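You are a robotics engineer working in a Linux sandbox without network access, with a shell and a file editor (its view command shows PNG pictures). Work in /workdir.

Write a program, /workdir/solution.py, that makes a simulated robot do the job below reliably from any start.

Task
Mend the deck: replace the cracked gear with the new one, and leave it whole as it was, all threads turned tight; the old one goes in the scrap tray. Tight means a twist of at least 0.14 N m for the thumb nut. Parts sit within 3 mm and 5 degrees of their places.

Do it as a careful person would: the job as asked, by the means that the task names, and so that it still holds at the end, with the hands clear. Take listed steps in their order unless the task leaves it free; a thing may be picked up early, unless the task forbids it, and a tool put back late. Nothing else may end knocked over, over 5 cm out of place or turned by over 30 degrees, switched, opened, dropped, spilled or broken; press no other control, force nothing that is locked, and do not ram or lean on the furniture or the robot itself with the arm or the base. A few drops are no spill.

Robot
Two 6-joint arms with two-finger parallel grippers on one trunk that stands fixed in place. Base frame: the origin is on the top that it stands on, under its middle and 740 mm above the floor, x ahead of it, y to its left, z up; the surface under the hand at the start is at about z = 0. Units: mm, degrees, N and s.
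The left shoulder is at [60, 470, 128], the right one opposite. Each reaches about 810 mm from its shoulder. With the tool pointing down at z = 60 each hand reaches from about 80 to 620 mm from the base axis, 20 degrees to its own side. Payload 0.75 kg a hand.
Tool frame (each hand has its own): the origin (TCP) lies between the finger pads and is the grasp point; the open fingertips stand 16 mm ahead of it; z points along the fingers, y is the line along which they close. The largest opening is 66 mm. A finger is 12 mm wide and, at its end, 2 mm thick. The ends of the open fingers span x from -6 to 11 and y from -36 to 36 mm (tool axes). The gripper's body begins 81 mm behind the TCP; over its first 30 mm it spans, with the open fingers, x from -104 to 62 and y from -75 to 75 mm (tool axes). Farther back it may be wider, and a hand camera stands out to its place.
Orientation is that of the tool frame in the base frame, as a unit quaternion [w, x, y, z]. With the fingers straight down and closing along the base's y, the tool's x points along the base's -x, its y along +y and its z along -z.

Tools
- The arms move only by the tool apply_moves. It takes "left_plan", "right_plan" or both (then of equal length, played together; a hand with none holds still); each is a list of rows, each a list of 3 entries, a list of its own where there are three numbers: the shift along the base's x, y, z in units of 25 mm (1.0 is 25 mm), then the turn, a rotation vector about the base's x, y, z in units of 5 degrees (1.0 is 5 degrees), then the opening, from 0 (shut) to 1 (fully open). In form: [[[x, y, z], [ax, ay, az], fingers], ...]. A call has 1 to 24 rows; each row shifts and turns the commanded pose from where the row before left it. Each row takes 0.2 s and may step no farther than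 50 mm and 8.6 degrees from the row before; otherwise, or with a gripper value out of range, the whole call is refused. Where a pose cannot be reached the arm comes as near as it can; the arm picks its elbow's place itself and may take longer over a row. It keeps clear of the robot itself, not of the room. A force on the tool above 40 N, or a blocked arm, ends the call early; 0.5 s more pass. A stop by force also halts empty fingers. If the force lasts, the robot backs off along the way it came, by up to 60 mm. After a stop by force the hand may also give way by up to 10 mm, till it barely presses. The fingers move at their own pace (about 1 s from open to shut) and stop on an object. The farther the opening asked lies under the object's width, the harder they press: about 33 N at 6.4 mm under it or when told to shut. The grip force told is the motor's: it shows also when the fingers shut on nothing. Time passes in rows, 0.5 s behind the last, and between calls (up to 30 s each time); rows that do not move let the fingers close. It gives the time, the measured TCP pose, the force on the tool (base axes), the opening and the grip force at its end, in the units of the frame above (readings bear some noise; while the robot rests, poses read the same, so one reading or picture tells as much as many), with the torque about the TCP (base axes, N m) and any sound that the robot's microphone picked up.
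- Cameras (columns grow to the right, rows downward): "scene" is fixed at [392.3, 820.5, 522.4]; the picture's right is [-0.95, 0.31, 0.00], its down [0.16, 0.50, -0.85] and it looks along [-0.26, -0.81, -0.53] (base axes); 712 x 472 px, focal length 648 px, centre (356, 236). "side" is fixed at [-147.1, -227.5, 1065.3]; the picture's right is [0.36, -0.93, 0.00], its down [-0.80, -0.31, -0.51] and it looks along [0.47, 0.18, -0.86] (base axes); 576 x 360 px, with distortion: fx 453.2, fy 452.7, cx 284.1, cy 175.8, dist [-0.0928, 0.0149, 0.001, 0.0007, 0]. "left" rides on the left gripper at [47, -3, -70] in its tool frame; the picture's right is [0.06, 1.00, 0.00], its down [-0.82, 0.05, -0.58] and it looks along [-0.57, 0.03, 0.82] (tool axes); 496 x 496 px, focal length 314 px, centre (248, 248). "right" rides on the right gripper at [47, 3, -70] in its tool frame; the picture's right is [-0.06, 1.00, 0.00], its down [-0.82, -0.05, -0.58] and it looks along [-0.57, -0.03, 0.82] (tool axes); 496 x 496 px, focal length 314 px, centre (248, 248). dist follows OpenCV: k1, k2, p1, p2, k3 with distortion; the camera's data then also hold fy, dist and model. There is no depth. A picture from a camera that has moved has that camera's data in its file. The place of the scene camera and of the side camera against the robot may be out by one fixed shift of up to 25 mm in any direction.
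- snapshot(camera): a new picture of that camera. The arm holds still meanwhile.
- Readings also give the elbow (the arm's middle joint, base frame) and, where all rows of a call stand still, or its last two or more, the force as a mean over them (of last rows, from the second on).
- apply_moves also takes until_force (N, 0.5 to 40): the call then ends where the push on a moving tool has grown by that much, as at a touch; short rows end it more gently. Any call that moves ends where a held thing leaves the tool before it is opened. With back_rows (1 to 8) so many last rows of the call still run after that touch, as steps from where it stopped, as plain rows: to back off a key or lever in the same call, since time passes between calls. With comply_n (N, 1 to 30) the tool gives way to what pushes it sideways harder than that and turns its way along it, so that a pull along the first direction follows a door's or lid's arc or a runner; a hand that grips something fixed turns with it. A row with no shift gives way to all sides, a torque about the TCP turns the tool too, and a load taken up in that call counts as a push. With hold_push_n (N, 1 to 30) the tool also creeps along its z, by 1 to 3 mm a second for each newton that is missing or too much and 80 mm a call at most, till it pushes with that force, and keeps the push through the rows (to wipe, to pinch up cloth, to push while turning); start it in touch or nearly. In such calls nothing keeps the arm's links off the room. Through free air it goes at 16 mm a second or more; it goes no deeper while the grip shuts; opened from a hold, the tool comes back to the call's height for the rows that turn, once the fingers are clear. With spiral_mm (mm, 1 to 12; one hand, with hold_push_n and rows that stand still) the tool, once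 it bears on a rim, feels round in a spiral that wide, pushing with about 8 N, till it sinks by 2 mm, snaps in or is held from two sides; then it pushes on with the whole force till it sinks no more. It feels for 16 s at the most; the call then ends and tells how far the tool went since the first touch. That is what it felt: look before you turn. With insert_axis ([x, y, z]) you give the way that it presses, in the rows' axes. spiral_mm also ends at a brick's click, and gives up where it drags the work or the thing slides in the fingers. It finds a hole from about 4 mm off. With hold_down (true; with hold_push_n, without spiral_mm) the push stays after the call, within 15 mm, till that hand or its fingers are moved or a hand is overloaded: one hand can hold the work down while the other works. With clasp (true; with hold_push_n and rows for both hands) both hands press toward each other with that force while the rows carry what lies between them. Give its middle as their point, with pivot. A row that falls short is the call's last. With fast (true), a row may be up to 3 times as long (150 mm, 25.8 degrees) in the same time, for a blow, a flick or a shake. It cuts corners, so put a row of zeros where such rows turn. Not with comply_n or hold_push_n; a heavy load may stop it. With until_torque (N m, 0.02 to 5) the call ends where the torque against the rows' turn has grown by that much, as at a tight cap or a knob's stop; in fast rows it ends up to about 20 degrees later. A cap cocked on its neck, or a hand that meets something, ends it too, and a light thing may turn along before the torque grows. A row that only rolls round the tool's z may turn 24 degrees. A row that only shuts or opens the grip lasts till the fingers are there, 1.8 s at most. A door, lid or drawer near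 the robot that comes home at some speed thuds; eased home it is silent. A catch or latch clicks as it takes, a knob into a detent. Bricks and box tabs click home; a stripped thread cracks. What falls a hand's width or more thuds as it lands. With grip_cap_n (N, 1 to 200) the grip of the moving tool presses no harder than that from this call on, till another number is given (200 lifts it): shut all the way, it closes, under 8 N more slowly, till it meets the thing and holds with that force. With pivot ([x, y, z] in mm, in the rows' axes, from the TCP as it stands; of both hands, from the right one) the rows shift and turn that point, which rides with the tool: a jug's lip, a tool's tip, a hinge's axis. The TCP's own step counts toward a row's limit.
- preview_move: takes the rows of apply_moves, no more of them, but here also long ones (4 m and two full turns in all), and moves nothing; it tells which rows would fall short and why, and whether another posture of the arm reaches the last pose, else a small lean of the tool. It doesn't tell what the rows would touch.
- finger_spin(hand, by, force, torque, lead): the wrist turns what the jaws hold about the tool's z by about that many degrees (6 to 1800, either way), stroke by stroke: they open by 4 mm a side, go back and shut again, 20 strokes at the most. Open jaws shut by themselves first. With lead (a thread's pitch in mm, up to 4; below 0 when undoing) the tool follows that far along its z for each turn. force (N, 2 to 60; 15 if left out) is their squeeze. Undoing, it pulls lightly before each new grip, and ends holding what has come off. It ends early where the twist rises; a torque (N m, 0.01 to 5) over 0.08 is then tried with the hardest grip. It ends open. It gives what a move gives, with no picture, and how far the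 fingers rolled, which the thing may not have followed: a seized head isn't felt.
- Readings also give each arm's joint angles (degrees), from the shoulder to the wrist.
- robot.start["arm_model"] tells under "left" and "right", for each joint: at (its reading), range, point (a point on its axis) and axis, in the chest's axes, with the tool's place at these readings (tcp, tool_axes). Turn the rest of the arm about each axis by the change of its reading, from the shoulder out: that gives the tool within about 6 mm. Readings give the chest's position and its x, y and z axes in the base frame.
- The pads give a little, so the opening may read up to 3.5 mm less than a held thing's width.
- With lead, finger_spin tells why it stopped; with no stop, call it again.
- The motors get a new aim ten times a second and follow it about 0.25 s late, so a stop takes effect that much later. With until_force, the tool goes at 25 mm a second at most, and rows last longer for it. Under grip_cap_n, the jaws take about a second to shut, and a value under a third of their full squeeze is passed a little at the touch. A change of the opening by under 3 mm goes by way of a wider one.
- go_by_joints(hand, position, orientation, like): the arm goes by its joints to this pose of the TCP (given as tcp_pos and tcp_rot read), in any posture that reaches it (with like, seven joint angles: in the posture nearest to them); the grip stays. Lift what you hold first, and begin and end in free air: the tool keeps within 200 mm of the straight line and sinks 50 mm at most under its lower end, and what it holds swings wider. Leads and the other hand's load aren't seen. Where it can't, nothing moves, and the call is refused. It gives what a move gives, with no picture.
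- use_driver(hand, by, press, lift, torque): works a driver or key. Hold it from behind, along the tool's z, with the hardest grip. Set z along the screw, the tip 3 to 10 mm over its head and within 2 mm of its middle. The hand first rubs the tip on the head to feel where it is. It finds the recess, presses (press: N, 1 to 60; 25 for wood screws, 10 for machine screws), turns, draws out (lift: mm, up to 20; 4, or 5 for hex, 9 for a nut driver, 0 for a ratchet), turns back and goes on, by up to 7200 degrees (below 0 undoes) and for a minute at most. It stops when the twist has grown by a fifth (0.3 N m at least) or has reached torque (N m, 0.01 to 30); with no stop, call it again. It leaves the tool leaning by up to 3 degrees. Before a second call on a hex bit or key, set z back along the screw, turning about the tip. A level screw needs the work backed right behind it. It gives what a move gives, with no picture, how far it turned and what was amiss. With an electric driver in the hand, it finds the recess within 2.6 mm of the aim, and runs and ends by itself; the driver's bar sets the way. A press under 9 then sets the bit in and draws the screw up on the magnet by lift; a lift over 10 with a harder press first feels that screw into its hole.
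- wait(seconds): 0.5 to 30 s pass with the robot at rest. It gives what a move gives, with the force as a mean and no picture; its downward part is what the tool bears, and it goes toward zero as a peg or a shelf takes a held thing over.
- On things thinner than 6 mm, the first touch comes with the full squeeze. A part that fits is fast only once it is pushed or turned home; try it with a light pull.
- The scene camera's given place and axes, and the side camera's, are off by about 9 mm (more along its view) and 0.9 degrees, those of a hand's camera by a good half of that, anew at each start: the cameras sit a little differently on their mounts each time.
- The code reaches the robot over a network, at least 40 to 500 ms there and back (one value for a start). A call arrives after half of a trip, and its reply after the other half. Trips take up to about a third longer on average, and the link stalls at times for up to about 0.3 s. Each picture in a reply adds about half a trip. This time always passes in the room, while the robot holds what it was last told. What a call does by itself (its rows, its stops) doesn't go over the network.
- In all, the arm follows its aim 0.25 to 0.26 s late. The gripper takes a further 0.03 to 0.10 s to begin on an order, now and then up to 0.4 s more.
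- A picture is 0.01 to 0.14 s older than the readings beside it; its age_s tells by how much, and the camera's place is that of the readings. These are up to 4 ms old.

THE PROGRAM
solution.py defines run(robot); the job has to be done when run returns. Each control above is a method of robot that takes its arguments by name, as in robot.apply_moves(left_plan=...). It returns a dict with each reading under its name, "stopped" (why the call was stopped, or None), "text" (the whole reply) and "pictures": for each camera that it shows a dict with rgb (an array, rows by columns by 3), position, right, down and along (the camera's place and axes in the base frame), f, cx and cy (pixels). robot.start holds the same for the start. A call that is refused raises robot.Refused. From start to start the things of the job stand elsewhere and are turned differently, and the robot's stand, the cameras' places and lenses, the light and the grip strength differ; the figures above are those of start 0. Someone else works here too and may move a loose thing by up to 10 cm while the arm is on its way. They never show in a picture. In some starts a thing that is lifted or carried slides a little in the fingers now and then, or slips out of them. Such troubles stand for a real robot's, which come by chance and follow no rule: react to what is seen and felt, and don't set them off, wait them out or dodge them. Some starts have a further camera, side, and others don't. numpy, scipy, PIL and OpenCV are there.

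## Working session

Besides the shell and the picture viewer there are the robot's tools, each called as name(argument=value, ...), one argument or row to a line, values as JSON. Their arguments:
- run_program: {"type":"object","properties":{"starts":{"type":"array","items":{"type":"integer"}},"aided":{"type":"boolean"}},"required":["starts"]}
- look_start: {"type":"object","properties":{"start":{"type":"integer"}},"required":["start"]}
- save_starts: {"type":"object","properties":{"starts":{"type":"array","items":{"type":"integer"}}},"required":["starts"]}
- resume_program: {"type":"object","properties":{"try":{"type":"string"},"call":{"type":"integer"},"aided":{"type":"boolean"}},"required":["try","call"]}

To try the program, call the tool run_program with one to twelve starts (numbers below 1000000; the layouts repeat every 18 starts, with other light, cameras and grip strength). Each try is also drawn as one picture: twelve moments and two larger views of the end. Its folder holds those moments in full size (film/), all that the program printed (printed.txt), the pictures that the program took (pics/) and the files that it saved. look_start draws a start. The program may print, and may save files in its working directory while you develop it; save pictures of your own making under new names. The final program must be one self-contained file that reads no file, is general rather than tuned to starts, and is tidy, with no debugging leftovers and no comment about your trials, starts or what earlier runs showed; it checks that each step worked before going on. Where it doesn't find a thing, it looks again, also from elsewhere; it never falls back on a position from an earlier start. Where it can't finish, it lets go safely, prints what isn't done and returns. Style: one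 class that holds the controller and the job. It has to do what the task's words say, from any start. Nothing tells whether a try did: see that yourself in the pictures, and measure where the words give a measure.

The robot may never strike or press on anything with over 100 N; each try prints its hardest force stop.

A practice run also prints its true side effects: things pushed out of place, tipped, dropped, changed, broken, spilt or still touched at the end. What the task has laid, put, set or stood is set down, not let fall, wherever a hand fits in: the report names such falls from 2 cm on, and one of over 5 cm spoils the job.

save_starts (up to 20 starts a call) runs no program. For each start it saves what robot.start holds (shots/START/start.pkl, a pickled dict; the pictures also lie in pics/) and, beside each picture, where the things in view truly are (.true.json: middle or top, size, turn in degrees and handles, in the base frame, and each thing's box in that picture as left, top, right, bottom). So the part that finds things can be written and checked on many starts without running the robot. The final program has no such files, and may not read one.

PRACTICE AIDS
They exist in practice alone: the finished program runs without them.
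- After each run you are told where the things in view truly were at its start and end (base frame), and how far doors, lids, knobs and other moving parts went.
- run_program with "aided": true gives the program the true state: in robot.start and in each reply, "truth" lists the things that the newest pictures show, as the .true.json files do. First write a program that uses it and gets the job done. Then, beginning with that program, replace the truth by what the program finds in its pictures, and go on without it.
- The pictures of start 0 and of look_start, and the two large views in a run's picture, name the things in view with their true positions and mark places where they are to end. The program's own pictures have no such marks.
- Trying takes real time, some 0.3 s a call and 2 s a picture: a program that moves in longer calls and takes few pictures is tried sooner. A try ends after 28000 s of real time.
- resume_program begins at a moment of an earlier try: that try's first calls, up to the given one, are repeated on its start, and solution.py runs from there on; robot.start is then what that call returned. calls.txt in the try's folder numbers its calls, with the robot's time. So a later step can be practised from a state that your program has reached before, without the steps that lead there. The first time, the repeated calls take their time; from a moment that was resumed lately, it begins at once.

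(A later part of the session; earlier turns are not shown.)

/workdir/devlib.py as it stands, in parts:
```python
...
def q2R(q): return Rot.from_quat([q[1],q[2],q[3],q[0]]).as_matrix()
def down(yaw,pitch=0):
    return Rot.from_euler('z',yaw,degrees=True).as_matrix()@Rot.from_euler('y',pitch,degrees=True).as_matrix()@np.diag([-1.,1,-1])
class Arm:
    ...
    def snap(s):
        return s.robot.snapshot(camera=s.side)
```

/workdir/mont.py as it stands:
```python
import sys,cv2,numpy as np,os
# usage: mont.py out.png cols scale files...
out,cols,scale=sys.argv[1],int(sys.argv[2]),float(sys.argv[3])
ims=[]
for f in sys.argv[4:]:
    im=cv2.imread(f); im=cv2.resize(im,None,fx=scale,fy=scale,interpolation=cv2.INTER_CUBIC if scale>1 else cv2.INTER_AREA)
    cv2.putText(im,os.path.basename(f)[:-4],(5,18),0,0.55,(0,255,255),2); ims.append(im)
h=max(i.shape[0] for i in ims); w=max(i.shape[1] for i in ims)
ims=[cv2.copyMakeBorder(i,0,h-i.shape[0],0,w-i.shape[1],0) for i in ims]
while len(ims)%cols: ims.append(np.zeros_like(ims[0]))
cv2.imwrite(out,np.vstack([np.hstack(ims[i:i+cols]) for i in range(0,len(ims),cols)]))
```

```bash
cd /workdir; cut -c1-140 runs/004_start4/printed.txt | head -42; P=runs/004_start4/pics; ls $P; python3 mont.py pics/a.png 3 1.2 $(ls $P/*_left.png | tail -n +2)
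```

```text
 r t 3.2 cmd [ 300. -300.  280.] err [1.9 1.8 6.4] [ 0.7 -0.2 -0.1] F [1.3, 1.5, 1.2] [0.06, -0.08, 0.0] w 66.0 0.0 None
 l t 5.6 cmd [370. 240. 150.] err [-1.6  1.4  4.6] [-0.1 -0.1 -0. ] F [0.0, -0.5, 1.2] [0.01, 0.01, 0.02] w 66.0 0.1 None
 l t 8.4 cmd [370. 130. 150.] err [-3.   4.7 -2.3] [ 0.4  0.3 -0.3] F [-1.3, 1.5, -1.6] [-0.07, 0.0, -0.02] w 66.0 0.1 None
 l t 10.8 cmd [370.  30. 150.] err [-3.2  4.2 -5.2] [ 0.7  0.  -0.4] F [-1.9, 3.1, -0.5] [-0.02, 0.01, 0.0] w 66.0 0.0 None
 l t 13.7 cmd [249. 113. 160.] err [ 1.4 -1.9 -4.5] [ 0.7 -0.7 -0.3] F [1.2, -3.4, 0.6] [-0.07, -0.08, -0.01] w 66.0 0.0 None
 l t 15.7 cmd [199. 113.  90.] err [-1.7  0.1  3.1] [-0.4 -0.  -0.2] F [-0.5, 0.3, 0.9] [0.0, 0.01, 0.02] w 66.0 0.1 None
 l t 17.8 cmd [179. 113.  45.] err [-1.6 -0.6  4.5] [-0.3  0.  -0.4] F [0.1, -0.7, 1.2] [-0.03, 0.04, 0.03] w 66.0 0.0 None
 l t 19.9 cmd [179. 163.  45.] err [-1.2 -3.4  2.1] [-0.5 -1.  -0.1] F [0.2, -2.0, 5.4] [-0.16, -0.05, 0.03] w 66.0 0.0 None
 l t 22.6 cmd [199. 113. 130.] err [-1.8  3.7 -5.3] [ 0.9 -0.7 -0.6] F [-0.6, 1.6, -0.8] [-0.04, -0.03, -0.03] w 66.0 0.0 None
 l t 24.3 cmd [249. 113. 100.] err [-1.5  4.9 -0.6] [ 0.  -0.5  0.1] F [-1.2, 2.4, 0.0] [-0.06, -0.06, -0.02] w 66.0 0.1 None
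 l t 25.5 cmd [250. 113. 100.] err [-2.1  4.3 -1.1] [ 0.2 -0.3  0.1] F [-1.7, 1.7, -1.2] [-0.03, 0.0, 0.04] w 66.0 0.1 None
 l t 26.7 cmd [251. 113. 100.] err [-2.8  3.9 -1.2] [ 0.2 -0.3  0.1] F [-1.1, 1.7, -1.2] [-0.07, -0.02, 0.0] w 66.0 0.1 None
 l t 27.9 cmd [252. 113. 100.] err [-3.   3.8 -1.3] [ 0.2 -0.3 -0. ] F [-1.3, 2.1, 0.5] [-0.02, -0.03, -0.01] w 66.0 0.1 None
 l t 29.0 cmd [253. 113. 100.] err [-3.6  4.  -1.2] [ 0.2 -0.3 -0. ] F [-1.7, 1.8, -1.1] [-0.03, -0.02, 0.01] w 66.0 0.1 None
 l t 30.2 cmd [254. 113. 100.] err [-3.6  3.7 -0.7] [ 0.2 -0.3 -0. ] F [-1.3, 2.7, -0.5] [-0.03, -0.02, 0.02] w 66.0 0.2 None
 l t 31.4 cmd [255. 113. 100.] err [-4.2  3.7 -0.7] [ 0.2 -0.3 -0. ] F [-0.4, 2.8, -1.1] [-0.05, -0.01, 0.0] w 66.0 0.0 None
 l t 32.5 cmd [256. 113. 100.] err [-4.5  3.  -0.7] [ 0.1 -0.3 -0. ] F [-0.9, 2.4, -0.5] [-0.07, -0.03, 0.03] w 66.0 0.1 None
 l t 33.7 cmd [255. 113. 100.] err [-3.   2.8 -0.8] [ 0.1 -0.3 -0. ] F [-1.4, 2.8, 0.1] [-0.05, -0.02, 0.02] w 66.0 0.0 None
 l t 34.9 cmd [254. 113. 100.] err [-1.9  2.6 -0.7] [ 0.1 -0.3 -0. ] F [-0.4, 1.2, -0.2] [-0.09, 0.01, 0.01] w 66.0 0.2 None
 l t 36.1 cmd [253. 113. 100.] err [-1.2  2.4 -0.7] [ 0.1 -0.3 -0. ] F [-0.1, -0.1, 0.2] [0.02, 0.05, -0.03] w 66.0 0.0 None
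 l t 37.2 cmd [252. 113. 100.] err [-0.7  1.9 -0.2] [ 0.1 -0.3 -0. ] F [0.3, -0.3, 0.0] [0.05, 0.07, 0.01] w 66.0 0.1 None
 l t 38.4 cmd [251. 113. 100.] err [-0.3  1.5 -0.6] [ 0.1 -0.3  0.1] F [0.3, -0.7, -0.3] [0.0, 0.03, 0.01] w 66.0 0.0 None
 l t 39.6 cmd [250. 113. 100.] err [-0.5  1.2 -0.7] [ 0.2 -0.3  0.1] F [1.9, -1.0, 1.0] [0.01, 0.05, 0.0] w 66.0 0.0 None
 l t 40.8 cmd [249. 113. 100.] err [-0.5  0.7 -1. ] [ 0.2 -0.3  0.1] F [1.7, -2.5, 0.7] [0.06, 0.02, 0.0] w 66.0 0.0 None
 l t 41.9 cmd [249. 114. 100.] err [-1.5  1.6 -3.2] [ 0.5 -0.2  0.1] F [1.3, -1.1, -0.2] [0.03, 0.02, -0.01] w 66.0 0.0 None
 l t 43.1 cmd [249. 115. 100.] err [-1.6  0.8 -3.2] [ 0.6 -0.2  0.1] F [1.3, -2.0, -0.1] [0.0, 0.03, 0.04] w 66.0 0.2 None
 l t 44.3 cmd [249. 116. 100.] err [-1.9  0.6 -4.3] [ 0.6 -0.3  0.1] F [2.1, -2.8, 0.1] [0.07, 0.01, -0.02] w 66.0 0.1 None
 l t 45.4 cmd [249. 117. 100.] err [-2.7  1.2 -5.7] [ 0.8 -0.1 -0. ] F [1.2, -3.1, 0.0] [0.03, 0.02, 0.0] w 66.0 0.2 None
 l t 46.6 cmd [249. 118. 100.] err [-2.3  0.7 -5.4] [ 0.8 -0.1 -0. ] F [1.2, -2.6, -0.3] [0.01, 0.02, -0.02] w 66.0 0.1 None
 l t 47.8 cmd [249. 119. 100.] err [-2.5  0.6 -5.5] [ 0.8 -0.1 -0. ] F [2.4, -4.0, -1.1] [0.06, 0.01, 0.03] w 66.0 0.1 None
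 l t 49.0 cmd [249. 120. 100.] err [-2.4  0.5 -5.8] [ 0.8 -0.1 -0. ] F [1.1, -3.5, 0.1] [0.05, 0.06, 0.0] w 66.0 0.1 None
 l t 50.1 cmd [249. 119. 100.] err [-2.1  1.8 -5.8] [ 0.8 -0.1 -0. ] F [0.9, -1.8, -0.9] [-0.01, 0.02, 0.04] w 66.0 0.1 None
 l t 51.3 cmd [249. 118. 100.] err [-2.   2.8 -5.6] [ 0.8 -0.1 -0. ] F [0.8, -0.8, -0.8] [-0.03, 0.03, 0.03] w 66.0 0.1 None
 l t 52.5 cmd [249. 117. 100.] err [-2.   3.7 -5.4] [ 0.8 -0.1 -0. ] F [-0.2, 0.6, -0.8] [-0.04, -0.05, -0.01] w 66.0 0.0 None
 l t 53.6 cmd [249. 116. 100.] err [-2.   4.6 -5.3] [ 0.7 -0.2 -0. ] F [-0.5, 0.6, -0.7] [-0.07, 0.0, -0.05] w 66.0 0.1 None
 l t 54.8 cmd [249. 115. 100.] err [-1.7  4.7 -4.4] [ 0.6 -0.2  0.1] F [-1.1, 1.8, -0.5] [-0.05, -0.04, -0.02] w 66.0 0.0 None
 l t 56.0 cmd [249. 114. 100.] err [-2.   5.1 -4. ] [ 0.5 -0.2  0.1] F [-0.3, 1.0, -0.3] [-0.06, -0.04, -0.02] w 66.0 0.0 None
 l t 57.1 cmd [249. 113. 100.] err [-1.5  5.4 -2.9] [ 0.4 -0.3  0.1] F [-1.0, 1.5, -0.2] [-0.12, -0.02, -0.01] w 66.0 0.1 None
 l t 58.3 cmd [249. 113. 101.] err [-1.7  5.  -3.4] [ 0.4 -0.3  0.1] F [-1.1, 2.0, -1.3] [-0.04, -0.03, 0.02] w 66.0 0.0 None
 l t 59.5 cmd [249. 113. 102.] err [-2.1  4.7 -3.5] [ 0.5 -0.2  0.1] F [-0.1, 1.4, 0.2] [-0.07, -0.06, 0.01] w 66.0 0.1 None
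 l t 60.6 cmd [249. 113. 103.] err [-1.6  3.7 -3. ] [ 0.5 -0.3  0.1] F [-1.4, 2.2, -0.7] [-0.09, -0.04, -0.01] w 66.0 0.0 None
 l t 61.8 cmd [249. 113. 104.] err [-1.8  4.  -3.7] [ 0.5 -0.2  0.1] F [0.0, 0.6, -0.9] [-0.07, -0.01, 0.02] w 66.0 0.1 None
000_left.json
000_left.png
000_right.json
000_right.png
000_scene.json
000_scene.png
000_side.json
000_side.png
004_left.json
004_left.png
006_left.json
006_left.png
009_left.json
009_left.png
012_left.json
012_left.png
015_left.json
015_left.png
017_left.json
017_left.png
080_left.json
080_left.png
082_left.json
082_left.png
```

View /workdir/pics/a.png

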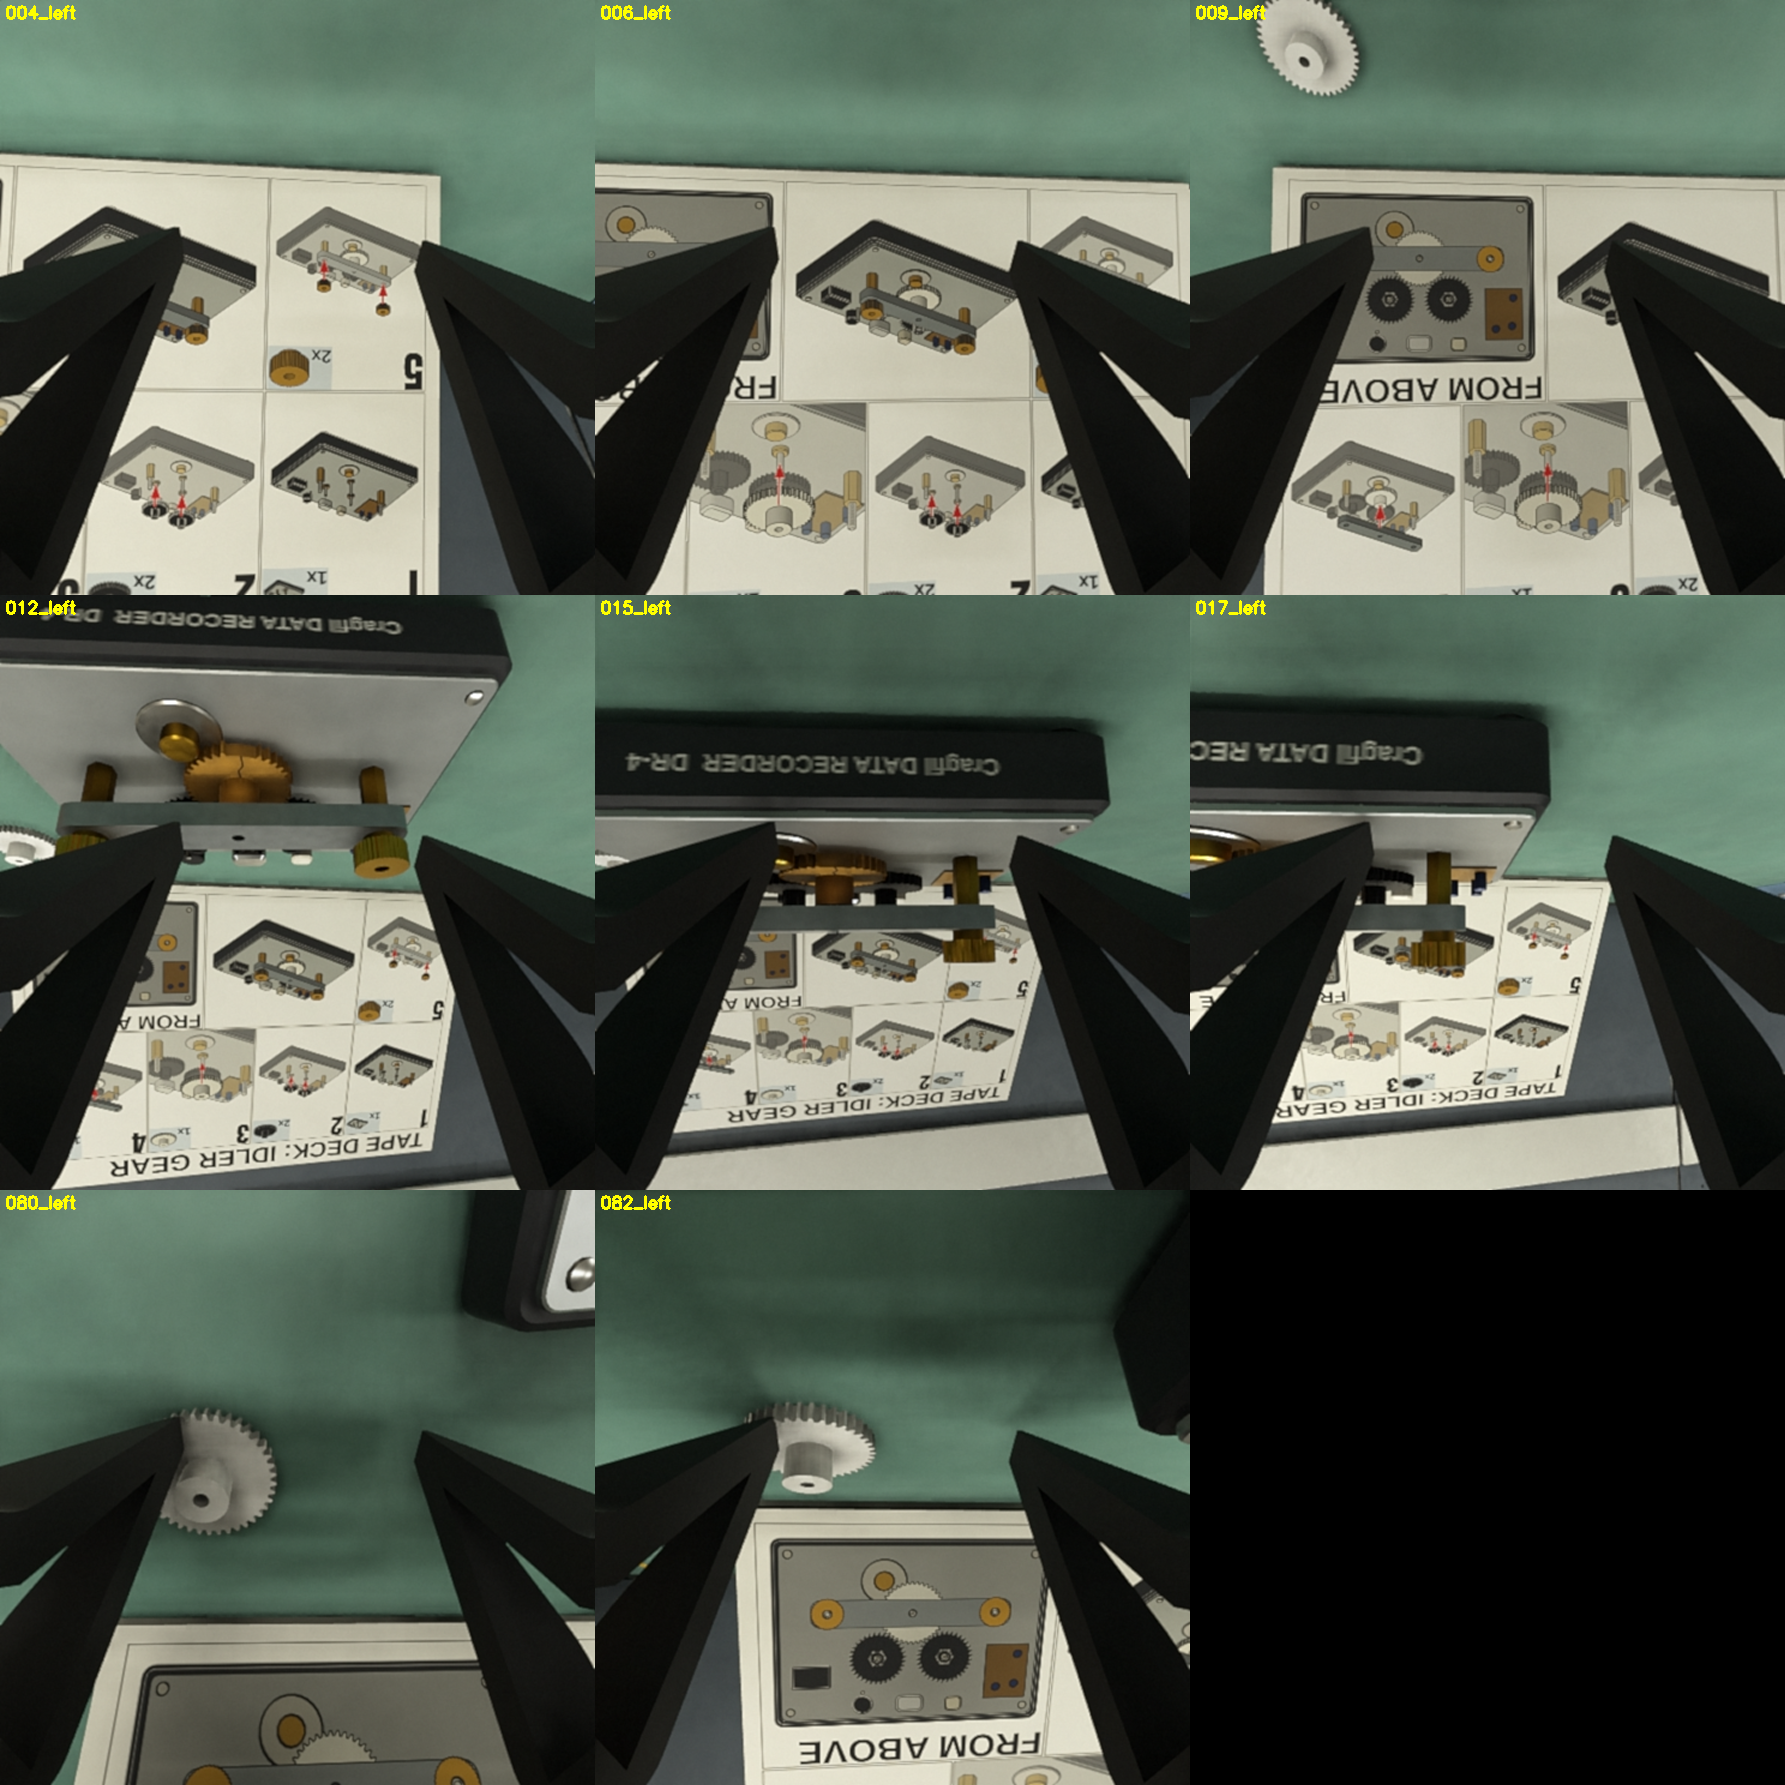

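```bash
cd /workdir; cat >> devlib.py <<'E'

class Logged:
    """records calls and replies to log.pkl"""
    def __init__(s,robot):
        s._r=robot; s.start=robot.start; s.Refused=robot.Refused; s.log=[]; s.f=open('log.pkl','wb'); s._add('start',{},robot.start)
    def _add(s,n,kw,r):
        import cv2
        r=dict(r); r['pictures']={c:dict(p,rgb=cv2.imencode('.png',p['rgb'])[1]) for c,p in (r.get('pictures') or {}).items()}
        pickle.dump((n,kw,r),s.f); s.f.flush()
    def note(s,**kw): s._add('note',kw,{})
    def __getattr__(s,n):
        f=getattr(s._r,n)
        def g(**kw):
            r=f(**kw); s._add(n,kw,r); return r
        return g
def load(run,pics=True):
    import cv2,glob
    d=glob.glob(f'/workdir/runs/{run}*')[0]; out=[]
    with open(d+'/log.pkl','rb') as f:
        while True:
            try: e=pickle.load(f)
            except EOFError: break
            if pics:
                for p in e[2]['pictures'].values(): p['rgb']=cv2.imdecode(p['rgb'],1)
            out.append(e)
    return out
class Kin:
    def __init__(s,start,side):
        m=start['arm_model'][side]; k=[0,1,3,4,5,6]; c=np.array(start['chest position'])
        s.at=np.array(m['at'])[k]; s.pt=np.array(m['point'])[k]+c; s.ax=np.array(m['axis'])[k]; s.ax/=np.linalg.norm(s.ax,axis=1)[:,None]
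        s.tcp=np.array(m['tcp'])+c; s.R0=Rot.from_matrix(np.array(m['tool_axes']).T).as_matrix()
    def fk(s,q,jac=False):
        R=np.eye(3); t=np.zeros(3); A=[];P=[]
        for j in range(6):
            A.append(R@s.ax[j]); P.append(R@s.pt[j]+t)
            Rj=Rot.from_rotvec(s.ax[j]*np.radians(q[j]-s.at[j])).as_matrix()
            t=t+R@(s.pt[j]-Rj@s.pt[j]); R=R@Rj
        p=R@s.tcp+t
        if jac:
            A=np.array(A); return p,R@s.R0,np.vstack([np.cross(A,p-np.array(P)).T*np.pi/180,A.T])
        return p,R@s.R0
    def ik(s,p,R,q):
        q=np.array(q,float)
        for i in range(30):
            a,B,J=s.fk(q,True); e=np.r_[p-a,Rot.from_matrix(R@B.T).as_rotvec(degrees=True)]
            if np.abs(e).max()<1e-4: break
            d=np.linalg.solve(J.T@J+1e-6*np.eye(6),J.T@e); q+=d*min(1,20/np.abs(d).max())
        return q
def joints(r,side): return np.array(r[side+'_joint angles'])[[0,1,3,4,5,6]]
E
cat > solution.py <<'E'
import sys; sys.path.insert(0,'/workdir')
from devlib import *
def run(robot):
    robot=Logged(robot)
    T={t['name']:t for t in robot.start['truth']}
    L=Arm(robot,'left'); Rr=Arm(robot,'right'); K=Kin(robot.start,'left')
    Rr.go([300,-350,280],down(0))
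    c=np.array(T['cracked gear']['centre']); yaw=T['tape deck']['yaw']+90
    def go(*a,**k):
        L.go(*a,quiet=True,**k); robot.note(p=L.p,R=L.R)
    go([c[0],c[1],160],down(yaw))
    go([c[0],c[1],120],down(yaw))
    q=K.ik(L.p,L.R,joints(L.r,'left'))
    for j in range(6):
        for s in (1,-1,-1,1):
            for i in range(5):
                q[j]+=s*0.3; go(*K.fk(q))
    # pictures
    for dy in (-130,-90,-45,0,45,90,130):
        go([c[0],c[1],115],down(yaw+dy)); L.snap()
    go([c[0],c[1],115],down(yaw))
    for dx,dy,z,p in ((0,50,105,0),(0,-50,105,0),(40,0,130,25),(-40,0,120,-25),(30,0,180,30),(-60,0,130,0),(50,0,130,0)):
        go([c[0]+dx,c[1]+dy,z],down(yaw,p)); L.snap()
    go([250,290,130],down(0)); go([250,290,70],down(0,20))
    for g in (1,0.8,0.6,0.4,0.3,0.2,0.1,0):
        go(g=g); L.snap(); print(g,L.r['left_gripper_width'])
E
```

```text
(no output)
```

run_program(
  starts=[4,12],
  aided=true,
)

```text
start 4: the program ran to its end; ended at 216 s after 170 calls; force stops 0; side effects: none; picture: runs/005_start4/film.png
truly, at the start (base frame, mm): tape deck middle [262.0, 115.0, 34.0], turned -84.0 degrees; reel hub middle [276.0, 138.0, 41.0], turned -84.0 degrees; reel hub middle [281.0, 96.0, 41.0], turned -84.0 degrees; gear middle [380.0, -28.0, 8.0], turned -33.0 degrees; gear bridge middle [249.0, 113.0, 55.0], turned -84.0 degrees; thumb nut middle [243.0, 165.0, 65.0], turned -84.0 degrees; thumb nut middle [254.0, 62.0, 65.0], turned -84.0 degrees; cracked gear middle [249.0, 113.0, 41.0], turned -84.0 degrees; scrap tray top [251.0, -90.0, 4.0], turned -57.0 degrees; scrap tray middle [251.0, -90.0, 10.0], turned -57.0 degrees; leaflet middle [544.0, 139.0, 133.0], turned -91.0 degrees; top frame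 middle [296.0, -315.0, 13.0], turned -92.0 degrees
truly, at the end (base frame, mm): tape deck middle [262.0, 115.0, 34.0], turned -84.0 degrees; reel hub middle [276.0, 138.0, 41.0], turned -84.0 degrees; reel hub middle [281.0, 96.0, 41.0], turned -84.0 degrees; gear middle [380.0, -28.0, 8.0], turned -33.0 degrees; gear bridge middle [249.0, 113.0, 55.0], turned -84.0 degrees; thumb nut middle [243.0, 165.0, 65.0], turned -84.0 degrees; thumb nut middle [254.0, 62.0, 65.0], turned -84.0 degrees; cracked gear middle [249.0, 113.0, 41.0], turned -84.0 degrees; scrap tray top [251.0, -90.0, 4.0], turned -57.0 degrees; top frame middle [296.0, -315.0, 13.0], turned -92.0 degrees; switch board middle [296.0, -435.0, 6.0], turned -87.0 degrees; leaflet middle [544.0, 139.0, 133.0], turned -91.0 degrees; leaflet middle [565.0, -455.0, 133.0], turned -90.0 degrees; keypad case middle [296.0, -560.0, 13.0], turned -90.0 degrees; scrap tray middle [251.0, -90.0, 10.0], turned -57.0 degrees; ball top middle [244.0, 710.0, 23.0], turned 90.0 degrees
 r t 3.7 cmd [ 300. -350.  280.] err [1.7 1.6 4.9] [ 0.7  0.1 -0.1] F [1.3, 1.1, 1.2] [0.05, -0.08, 0.0] w 66.0 0.0 None
1 66.0
0.8 53.0
0.6 40.0
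0.4 26.0
0.3 20.0
0.2 13.0
0.1 6.0
0 0.0

start 12: the program ran to its end; ended at 150 s after 170 calls; force stops 0; side effects: none; picture: runs/005_start12/film.png
truly, at the start (base frame, mm): tape deck middle [304.0, 123.0, 34.0], turned -90.0 degrees; reel hub middle [320.0, 145.0, 41.0], turned -90.0 degrees; reel hub middle [320.0, 102.0, 41.0], turned -90.0 degrees; gear middle [477.0, 151.0, 8.0], turned 171.0 degrees; gear bridge middle [290.0, 123.0, 55.0], turned -90.0 degrees; thumb nut middle [289.0, 175.0, 65.0], turned -90.0 degrees; thumb nut middle [290.0, 71.0, 65.0], turned -90.0 degrees; cracked gear middle [290.0, 123.0, 41.0], turned -90.0 degrees; scrap tray top [436.0, -102.0, 4.0], turned -96.0 degrees; scrap tray middle [436.0, -102.0, 10.0], turned -96.0 degrees; top frame middle [346.0, -265.0, 13.0], turned -92.0 degrees; leaflet middle [623.0, 78.0, 133.0], turned -89.0 degrees; switch board middle [346.0, -385.0, 6.0], turned -87.0 degrees
truly, at the end (base frame, mm): tape deck middle [304.0, 123.0, 34.0], turned -90.0 degrees; reel hub middle [320.0, 145.0, 41.0], turned -90.0 degrees; reel hub middle [320.0, 102.0, 41.0], turned -90.0 degrees; gear middle [477.0, 151.0, 8.0], turned 171.0 degrees; gear bridge middle [290.0, 123.0, 55.0], turned -90.0 degrees; thumb nut middle [289.0, 175.0, 65.0], turned -90.0 degrees; thumb nut middle [290.0, 71.0, 65.0], turned -90.0 degrees; cracked gear middle [290.0, 123.0, 41.0], turned -90.0 degrees; scrap tray top [436.0, -102.0, 4.0], turned -96.0 degrees; switch board middle [346.0, -385.0, 6.0], turned -87.0 degrees; top frame middle [346.0, -265.0, 13.0], turned -92.0 degrees; keypad case middle [346.0, -510.0, 13.0], turned -90.0 degrees; leaflet middle [615.0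, -405.0, 133.0], turned -90.0 degrees; scrap tray middle [436.0, -102.0, 10.0], turned -96.0 degrees; leaflet middle [623.0, 78.0, 133.0], turned -89.0 degrees
 r t 3.5 cmd [ 300. -350.  280.] err [2.8 0.4 6.3] [ 0.5 -0.1 -0.1] F [1.5, 1.5, 1.8] [-0.03, -0.05, -0.02] w 66.1 0.1 None
1 66.1
0.8 52.8
0.6 39.9
0.4 25.8
0.3 20.1
0.2 12.9
0.1 6.1
0 0.0
```

```bash
cd /workdir; cat > an1.py <<'E'
from devlib import *
import cv2
W=np.zeros((2*3*130*1+40,1400,3),np.uint8)+255
for ri,run in enumerate(('005_start4','005_start12')):
    log=load(run,False); K=Kin(log[0][2],'left')
    Q=[];C=[];D=[]
    for i,(n,kw,r) in enumerate(log):
        if n=='note':
            rr=log[i-1][2]; q=joints(rr,'left'); qc=K.ik(kw['p'],kw['R'],q)
            p,R=K.fk(q); D.append(np.r_[p-rr['left_tcp_pos'],Rot.from_matrix(R@q2R(rr['left_tcp_rot']).T).as_rotvec(degrees=True)])
            Q.append(q);C.append(qc)
    Q=np.array(Q);C=np.array(C);D=np.array(D)
    print('fk-read',D.mean(0),D.std(0),np.abs(D).max(0))
    E=Q-C
    for j in range(6):
        print('joint',j,'err during own sweep',' '.join('%.2f'%e for e in E[1+20*j:22+20*j,j]))
    print(E[122:140])
E
python3 an1.py
```

```text
fk-read [-0.13  0.07  0.17  0.   -0.01  0.  ] [0.26 0.2  0.26 0.06 0.06 0.06] [0.75 0.58 0.96 0.17 0.13 0.13]
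joint 0 err during own sweep 0.31 0.11 0.21 0.31 0.41 0.21 0.51 0.51 0.61 0.21 0.21 0.41 0.41 0.41 0.51 0.31 0.11 0.21 0.11 0.01 0.41
joint 1 err during own sweep -0.18 -0.48 -0.68 -0.58 -0.48 -0.78 -0.48 -0.18 0.12 0.42 0.72 0.92 1.02 1.02 1.02 0.72 0.32 0.02 -0.28 -0.48 -0.68
joint 2 err during own sweep 0.50 0.20 0.10 0.00 -0.10 -0.10 0.20 0.50 0.80 0.80 0.90 0.70 0.70 0.60 0.90 0.80 0.40 0.10 0.00 -0.10 0.10
joint 3 err during own sweep -0.55 -0.65 -0.95 -0.65 -0.95 -0.65 -0.35 -0.35 -0.35 -0.35 -0.25 -0.25 -0.25 -0.15 -0.35 -0.25 -0.55 -0.85 -0.55 -0.85 -0.55
joint 4 err during own sweep -0.04 -0.24 -0.14 0.06 -0.24 -0.24 0.06 0.36 0.16 0.06 0.36 0.16 0.06 0.36 0.26 0.26 -0.04 -0.14 -0.34 -0.24 -0.54
joint 5 err during own sweep 0.57 0.27 0.07 -0.13 0.27 0.27 0.57 0.57 0.47 0.37 0.67 0.57 0.37 0.27 0.57 0.47 0.17 0.17 0.17 0.17 0.37
[[ -0.29   0.12  -0.08   0.74   0.74  -0.56]
 [ -0.29   0.12   0.02   0.72   0.22  -1.05]
 [ -0.29   0.12   0.21   0.48  -0.18  -0.74]
 [  0.21   0.12   0.21  -0.45  -0.15   0.27]
 [  0.41   0.12   0.21  -0.95   0.58   0.57]
 [  0.41   0.42  -0.09  -0.82   1.21   0.16]
 [ -0.29   0.52  -0.38   0.01   1.41 -22.95]
 [ -0.19   0.62  -0.29  -0.55   0.65 -22.43]
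 [ -0.07   1.37  -0.91  -0.55   0.82 -22.41]
 [ -0.08  -0.48   0.99  -0.55   0.08 -22.52]
 [ -0.14   0.11   0.11  -0.56   0.28 -22.28]
 [ -0.4    1.09  -0.18   0.2    0.24 -22.84]
 [ -0.12  -0.09   0.51  -1.12  -0.27 -22.22]
 [ -0.31   0.74  -0.14  -0.05   0.69 -22.76]
 [ -0.29  -0.06   0.72  -0.44  -0.08 -22.63]
 [  0.06   0.7   -0.53  -0.44   0.2  -22.28]
 [  0.14  -0.75   0.77  -0.64  -0.14 -22.  ]
 [ -0.16  -0.55   0.67  -0.44  -0.14 -22.3 ]]
fk-read [-0.04 -0.18 -0.03  0.    0.    0.01] [0.22 0.23 0.3  0.06 0.07 0.06] [0.78 0.75 0.78 0.14 0.17 0.14]
joint 0 err during own sweep 0.17 0.07 0.07 0.17 0.17 0.07 0.37 0.67 0.47 0.27 0.47 0.47 0.27 0.47 0.57 0.37 0.07 0.17 0.07 -0.13 0.07
joint 1 err during own sweep -0.46 -0.56 -0.86 -0.86 -0.66 -0.76 -0.46 -0.16 0.14 0.44 0.74 0.54 0.84 0.64 0.54 0.84 0.54 0.24 -0.06 -0.46 -0.66
joint 2 err during own sweep 0.75 0.65 0.65 0.65 0.65 0.45 0.75 1.05 0.85 1.15 1.15 1.25 1.05 1.15 1.15 1.15 0.85 0.75 0.55 0.45 0.35
joint 3 err during own sweep -0.54 -0.54 -0.64 -0.74 -0.74 -0.74 -0.44 -0.24 0.06 -0.34 -0.14 -0.04 0.06 -0.24 0.06 -0.34 -0.54 -0.84 -0.54 -0.64 -0.64
joint 4 err during own sweep -0.22 -0.52 -0.52 -0.62 -0.72 -0.62 -0.22 -0.22 0.08 0.08 0.08 0.08 0.08 0.18 0.28 -0.32 -0.62 -0.42 -0.22 -0.52 -0.32
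joint 5 err during own sweep 0.33 0.03 -0.07 0.13 0.13 -0.17 0.13 0.53 0.33 0.63 0.33 0.43 0.73 0.53 0.63 0.53 0.23 0.33 0.13 0.03 -0.27
[[ -0.35   0.06   0.16   1.04   1.07  -0.72]
 [ -0.34   0.05   0.17   0.92   0.44  -0.81]
 [ -0.23   0.05   0.47   0.49  -0.27  -0.78]
 [  0.17   0.06   0.76  -0.34  -0.44  -0.17]
 [  0.28   0.07   0.64  -0.95   0.2    0.34]
 [  0.47   0.18  -0.28  -1.03   1.33   0.42]
 [  0.26   0.38  -0.48  -0.5    1.73 -11.4 ]
 [  0.17   0.36   0.36  -0.54   0.06 -10.77]
 [  0.2    0.49   0.06  -0.44   0.32 -10.94]
 [ -0.08  -1.23   2.12  -0.44  -0.82 -11.42]
 [ -0.26  -1.18   2.07  -0.63  -0.95 -11.43]
 [ -0.14   0.68   0.04   0.31   0.19 -11.86]
 [ -0.02  -0.59   0.93  -0.79  -0.27 -11.1 ]
 [ -0.16   0.27   0.46   0.26   0.05 -11.8 ]
 [  0.04  -0.8    1.3   -0.44  -0.33 -11.31]
 [  0.31   0.04  -0.03  -0.43   0.25 -11.13]
 [  0.08  -1.21   0.66  -0.43   0.22 -10.97]
 [  0.08  -1.11   0.56  -0.33   0.32 -10.97]]
```

```bash
cd /workdir; cat > an1.py <<'E'
from devlib import *
import cv2
W=np.zeros((900,1500,3),np.uint8)+255
for ri,run in enumerate(('005_start4','005_start12')):
    log=load(run,False); K=Kin(log[0][2],'left')
    Q=[];C=[];P=[]
    for i,(n,kw,r) in enumerate(log):
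        if n=='note':
            rr=log[i-1][2]; q=joints(rr,'left'); qc=K.ik(kw['p'],kw['R'],q)
            Q.append(q);C.append(qc);P.append(rr['left_tcp_pos'])
            if len(Q)==129 and ri==0: print(rr['text'])
    Q=np.array(Q);C=np.array(C);P=np.array(P)
    if ri==0:
        for i in range(1,42): print(C[i,:3],Q[i],P[i])
    for j in range(6):
        y0=75+150*j; x0=750*ri
        for A,col in ((C,(0,0,255)),(Q,(0,0,0))):
            pts=np.c_[x0+np.arange(121)*6,y0-(A[1:122,j]-C[1,j])*40].astype(np.int32)
            cv2.polylines(W,[pts],False,col,1,cv2.LINE_AA)
cv2.imwrite('pics/a.png',W)
E
python3 an1.py
```

```text
time: 171.0
left_tcp_pos: [249.4, 116.6, 112.9]
left_tcp_rot: [-0.007, 0.835, -0.55, -0.012]
left_wrist_force: [-1.6, 2.3, -0.5]
left_wrist_torque: [-0.03, -0.03, 0.0]
left_gripper_width: 66.0
left_grasp_force: 0.0
left_joint angles: [61.8, 12.3, 0.0, 96.3, 0.0, 72.9, 175.1]
left_elbow: [118.2, 362.0, 407.8]
left hand out of reach, approached as far as the arm can: row 4 (row 4: joint 6 at its end (1 is at the shoulder); short by 2.0 mm and 6.0 degrees)
right_tcp_pos: [299.0, -350.2, 285.7]
right_tcp_rot: [-0.002, 0.001, 1.0, 0.007]
right_wrist_force: [-0.4, 0.9, -0.5]
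right_wrist_torque: [0.03, -0.01, 0.01]
right_gripper_width: 66.0
right_grasp_force: 0.0
right_joint angles: [26.0, -16.6, 0.0, 96.4, 0.9, 100.0, 26.3]
right_elbow: [34.1, -482.0, 433.1]
left joints allow a turn about the tool's z of: [350.0, 0.0]
chest position: [-0.1, 0.1, 128.2]
chest axes: [[1.0, 0.0, 0.0], [0.0, 1.0, 0.0], [0.0, 0.0, 1.0]]
[62.09 11.48 96.1 ] [62.4 11.  96.  -0.3 72.6 68.1] [248.3 112.7 123.4]
[62.39 11.48 96.1 ] [62.5 11.1 96.1 -0.3 72.5 68.4] [246.9 112.4 122.6]
[62.69 11.48 96.1 ] [62.9 11.1 96.2 -0.4 72.5 68.5] [245.  111.3 122.3]
[62.99 11.48 96.1 ] [63.3 11.1 96.2 -0.4 72.5 68.7] [242.8 110.2 122. ]
[63.29 11.48 96.1 ] [63.7 11.1 96.2 -0.4 72.5 68.7] [240.5 109.1 121.8]
[63.59 11.48 96.1 ] [63.8 11.2 96.3 -0.3 72.4 68.4] [239.4 108.6 121.3]
[63.29 11.48 96.1 ] [63.8 11.2 96.3 -0.4 72.4 68.4] [239.4 108.9 121.1]
[62.99 11.48 96.1 ] [63.5 11.2 96.3 -0.4 72.4 68.5] [240.9 110.2 120.8]
[62.69 11.48 96.1 ] [63.3 11.2 96.4 -0.4 72.5 68.4] [242.7 111.1 120.8]
[62.39 11.48 96.1 ] [62.6 11.2 96.4 -0.3 72.5 68.2] [246.1 113.1 120.6]
[62.09 11.48 96.1 ] [62.3 11.2 96.4 -0.3 72.5 68. ] [247.9 114.1 120.6]
[61.79 11.48 96.1 ] [62.2 11.2 96.4 -0.5 72.3 68.4] [249.3 114.4 120.6]
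[61.49 11.48 96.1 ] [61.9 11.2 96.4 -0.4 72.6 68.4] [250.5 116.2 120.3]
[61.19 11.48 96.1 ] [61.6 11.2 96.4 -0.4 72.4 68.4] [253.  116.7 120.1]
[60.89 11.48 96.1 ] [61.4 11.2 96.5 -0.4 72.2 68.3] [254.4 117.1 120.2]
[60.59 11.48 96.1 ] [60.9 11.2 96.5 -0.3 72.3 68.3] [256.6 118.6 120.1]
[60.89 11.48 96.1 ] [61.  11.2 96.5 -0.3 72.3 68.5] [256.1 118.2 120.1]
[61.19 11.48 96.1 ] [61.4 11.2 96.4 -0.3 72.6 68.5] [253.8 118.  119.9]
[61.49 11.48 96.1 ] [61.6 11.3 96.4 -0.3 72.5 68.3] [252.6 116.6 119.7]
[61.79 11.48 96.1 ] [61.8 11.3 96.4 -0.3 72.4 68.3] [251.1 115.9 119.5]
[62.09 11.48 96.1 ] [62.5 11.3 96.4 -0.6 72.4 68.6] [247.7 113.9 119.6]
[62.09 11.78 96.1 ] [62.5 11.3 96.4 -0.4 72.4 68.6] [247.3 113.8 119.4]
[62.09 12.08 96.1 ] [62.5 11.4 96.5 -0.5 72.2 68.6] [247.6 113.7 118.6]
[62.09 12.38 96.1 ] [62.5 11.8 96.6 -0.5 72.2 68.6] [247.4 113.9 115.1]
[62.09 12.68 96.1 ] [62.5 12.2 96.6 -0.5 72.3 68.6] [247.3 114.3 112.4]
[62.09 12.98 96.1 ] [62.5 12.2 96.6 -0.5 72.2 68.6] [247.3 114.5 111.9]
[62.09 12.68 96.1 ] [62.4 12.2 96.6 -0.5 72.2 68.6] [247.3 114.6 111.7]
[62.09 12.38 96.1 ] [62.4 12.2 96.6 -0.5 72.4 68.5] [247.6 115.1 111.9]
[62.09 12.08 96.1 ] [62.4 12.2 96.6 -0.5 72.4 68.5] [247.6 115.1 111.9]
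[62.09 11.78 96.1 ] [62.4 12.2 96.6 -0.5 72.5 68.5] [247.5 115.3 112.1]
[62.09 11.48 96.1 ] [62.4 12.2 96.6 -0.5 72.2 68.6] [247.8 114.6 112. ]
[62.09 11.18 96.1 ] [62.4 12.1 96.6 -0.4 72.2 68.6] [247.7 114.6 113. ]
[62.09 10.88 96.1 ] [62.4 11.9 96.6 -0.4 72.3 68.6] [247.6 114.8 114.4]
[62.09 10.58 96.1 ] [62.4 11.6 96.6 -0.4 72.4 68.6] [247.4 114.7 116.8]
[62.09 10.28 96.1 ] [62.4 11.3 96.6 -0.3 72.5 68.6] [247.2 114.6 118.8]
[62.09  9.98 96.1 ] [62.4 10.7 96.6 -0.3 72.2 68.6] [247.8 113.7 123.3]
[62.09 10.28 96.1 ] [62.4 10.6 96.6 -0.3 72.1 68.6] [248.  113.5 123.3]
[62.09 10.58 96.1 ] [62.4 10.6 96.6 -0.3 72.1 68.5] [248.  113.5 123.3]
[62.09 10.88 96.1 ] [62.4 10.6 96.6 -0.4 72.4 68.5] [247.6 114.8 123.4]
[62.09 11.18 96.1 ] [62.4 10.7 96.6 -0.4 72.3 68.5] [247.8 114.4 123.2]
[62.09 11.48 96.1 ] [62.4 10.8 96.6 -0.4 72.2 68.5] [248.  114.7 121.7]
```

View /workdir/pics/a.png

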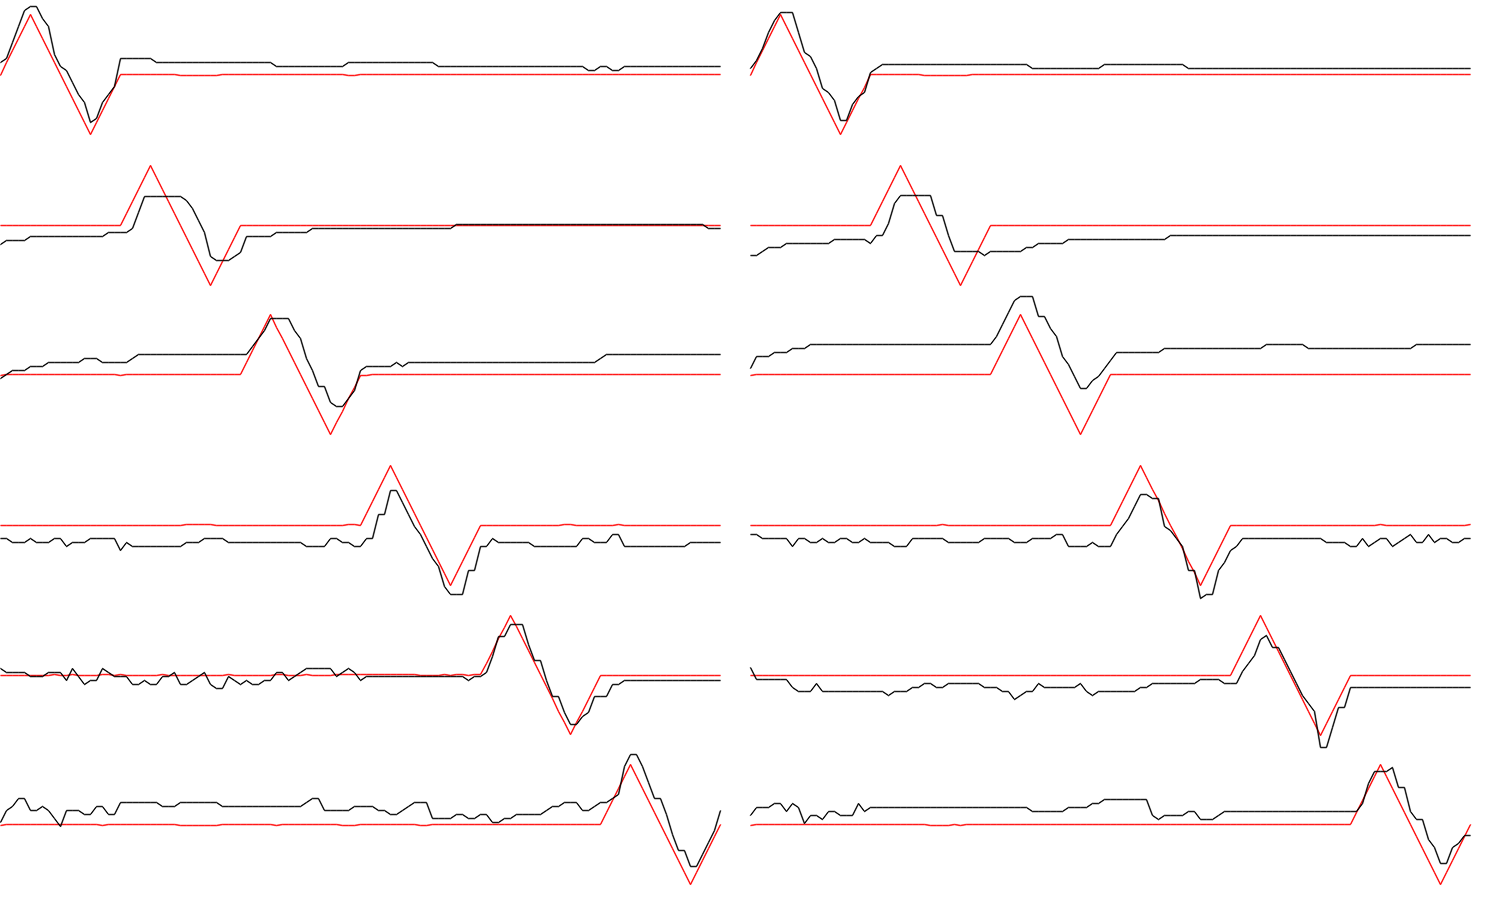

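```bash
cd /workdir; P=runs/005_start12/pics; python3 mont.py pics/a.png 4 0.9 $(ls $P/*_left.png | tail -n +2 | sed -n '1,2p;4p;6,7p;8p;10,12p;15p;19p;22p')
python3 - <<'E'
import json,glob,numpy as np
D=[];H=[]
for s in range(18):
    T=json.load(open(f'/workdir/shots/{s}/pics/000_scene.true.json'))['things']
    n=[np.array(t['centre']) for t in T if t['name']=='thumb nut']; g=[np.array(t['centre']) for t in T if t['name']=='cracked gear'][0]
    d=[t for t in T if t['name']=='tape deck'][0]; a=np.radians(d['yaw']); R=np.array([[np.cos(a),np.sin(a),0],[-np.sin(a),np.cos(a),0],[0,0,1]])
    h=sorted([tuple(R@(np.array(t['centre'])-g)) for t in T if t['name']=='reel hub'])
    D.append(np.r_[np.linalg.norm(n[0]-n[1]),R@(np.array(d['centre'])-g),h[0],h[1]])
print(np.mean(D,0).round(2))
E
```

```text
[ 1.0405e+02  7.0000e-02  1.3810e+01 -7.0000e+00 -2.1240e+01  2.9960e+01
  0.0000e+00  2.1260e+01  2.9980e+01  0.0000e+00]
```

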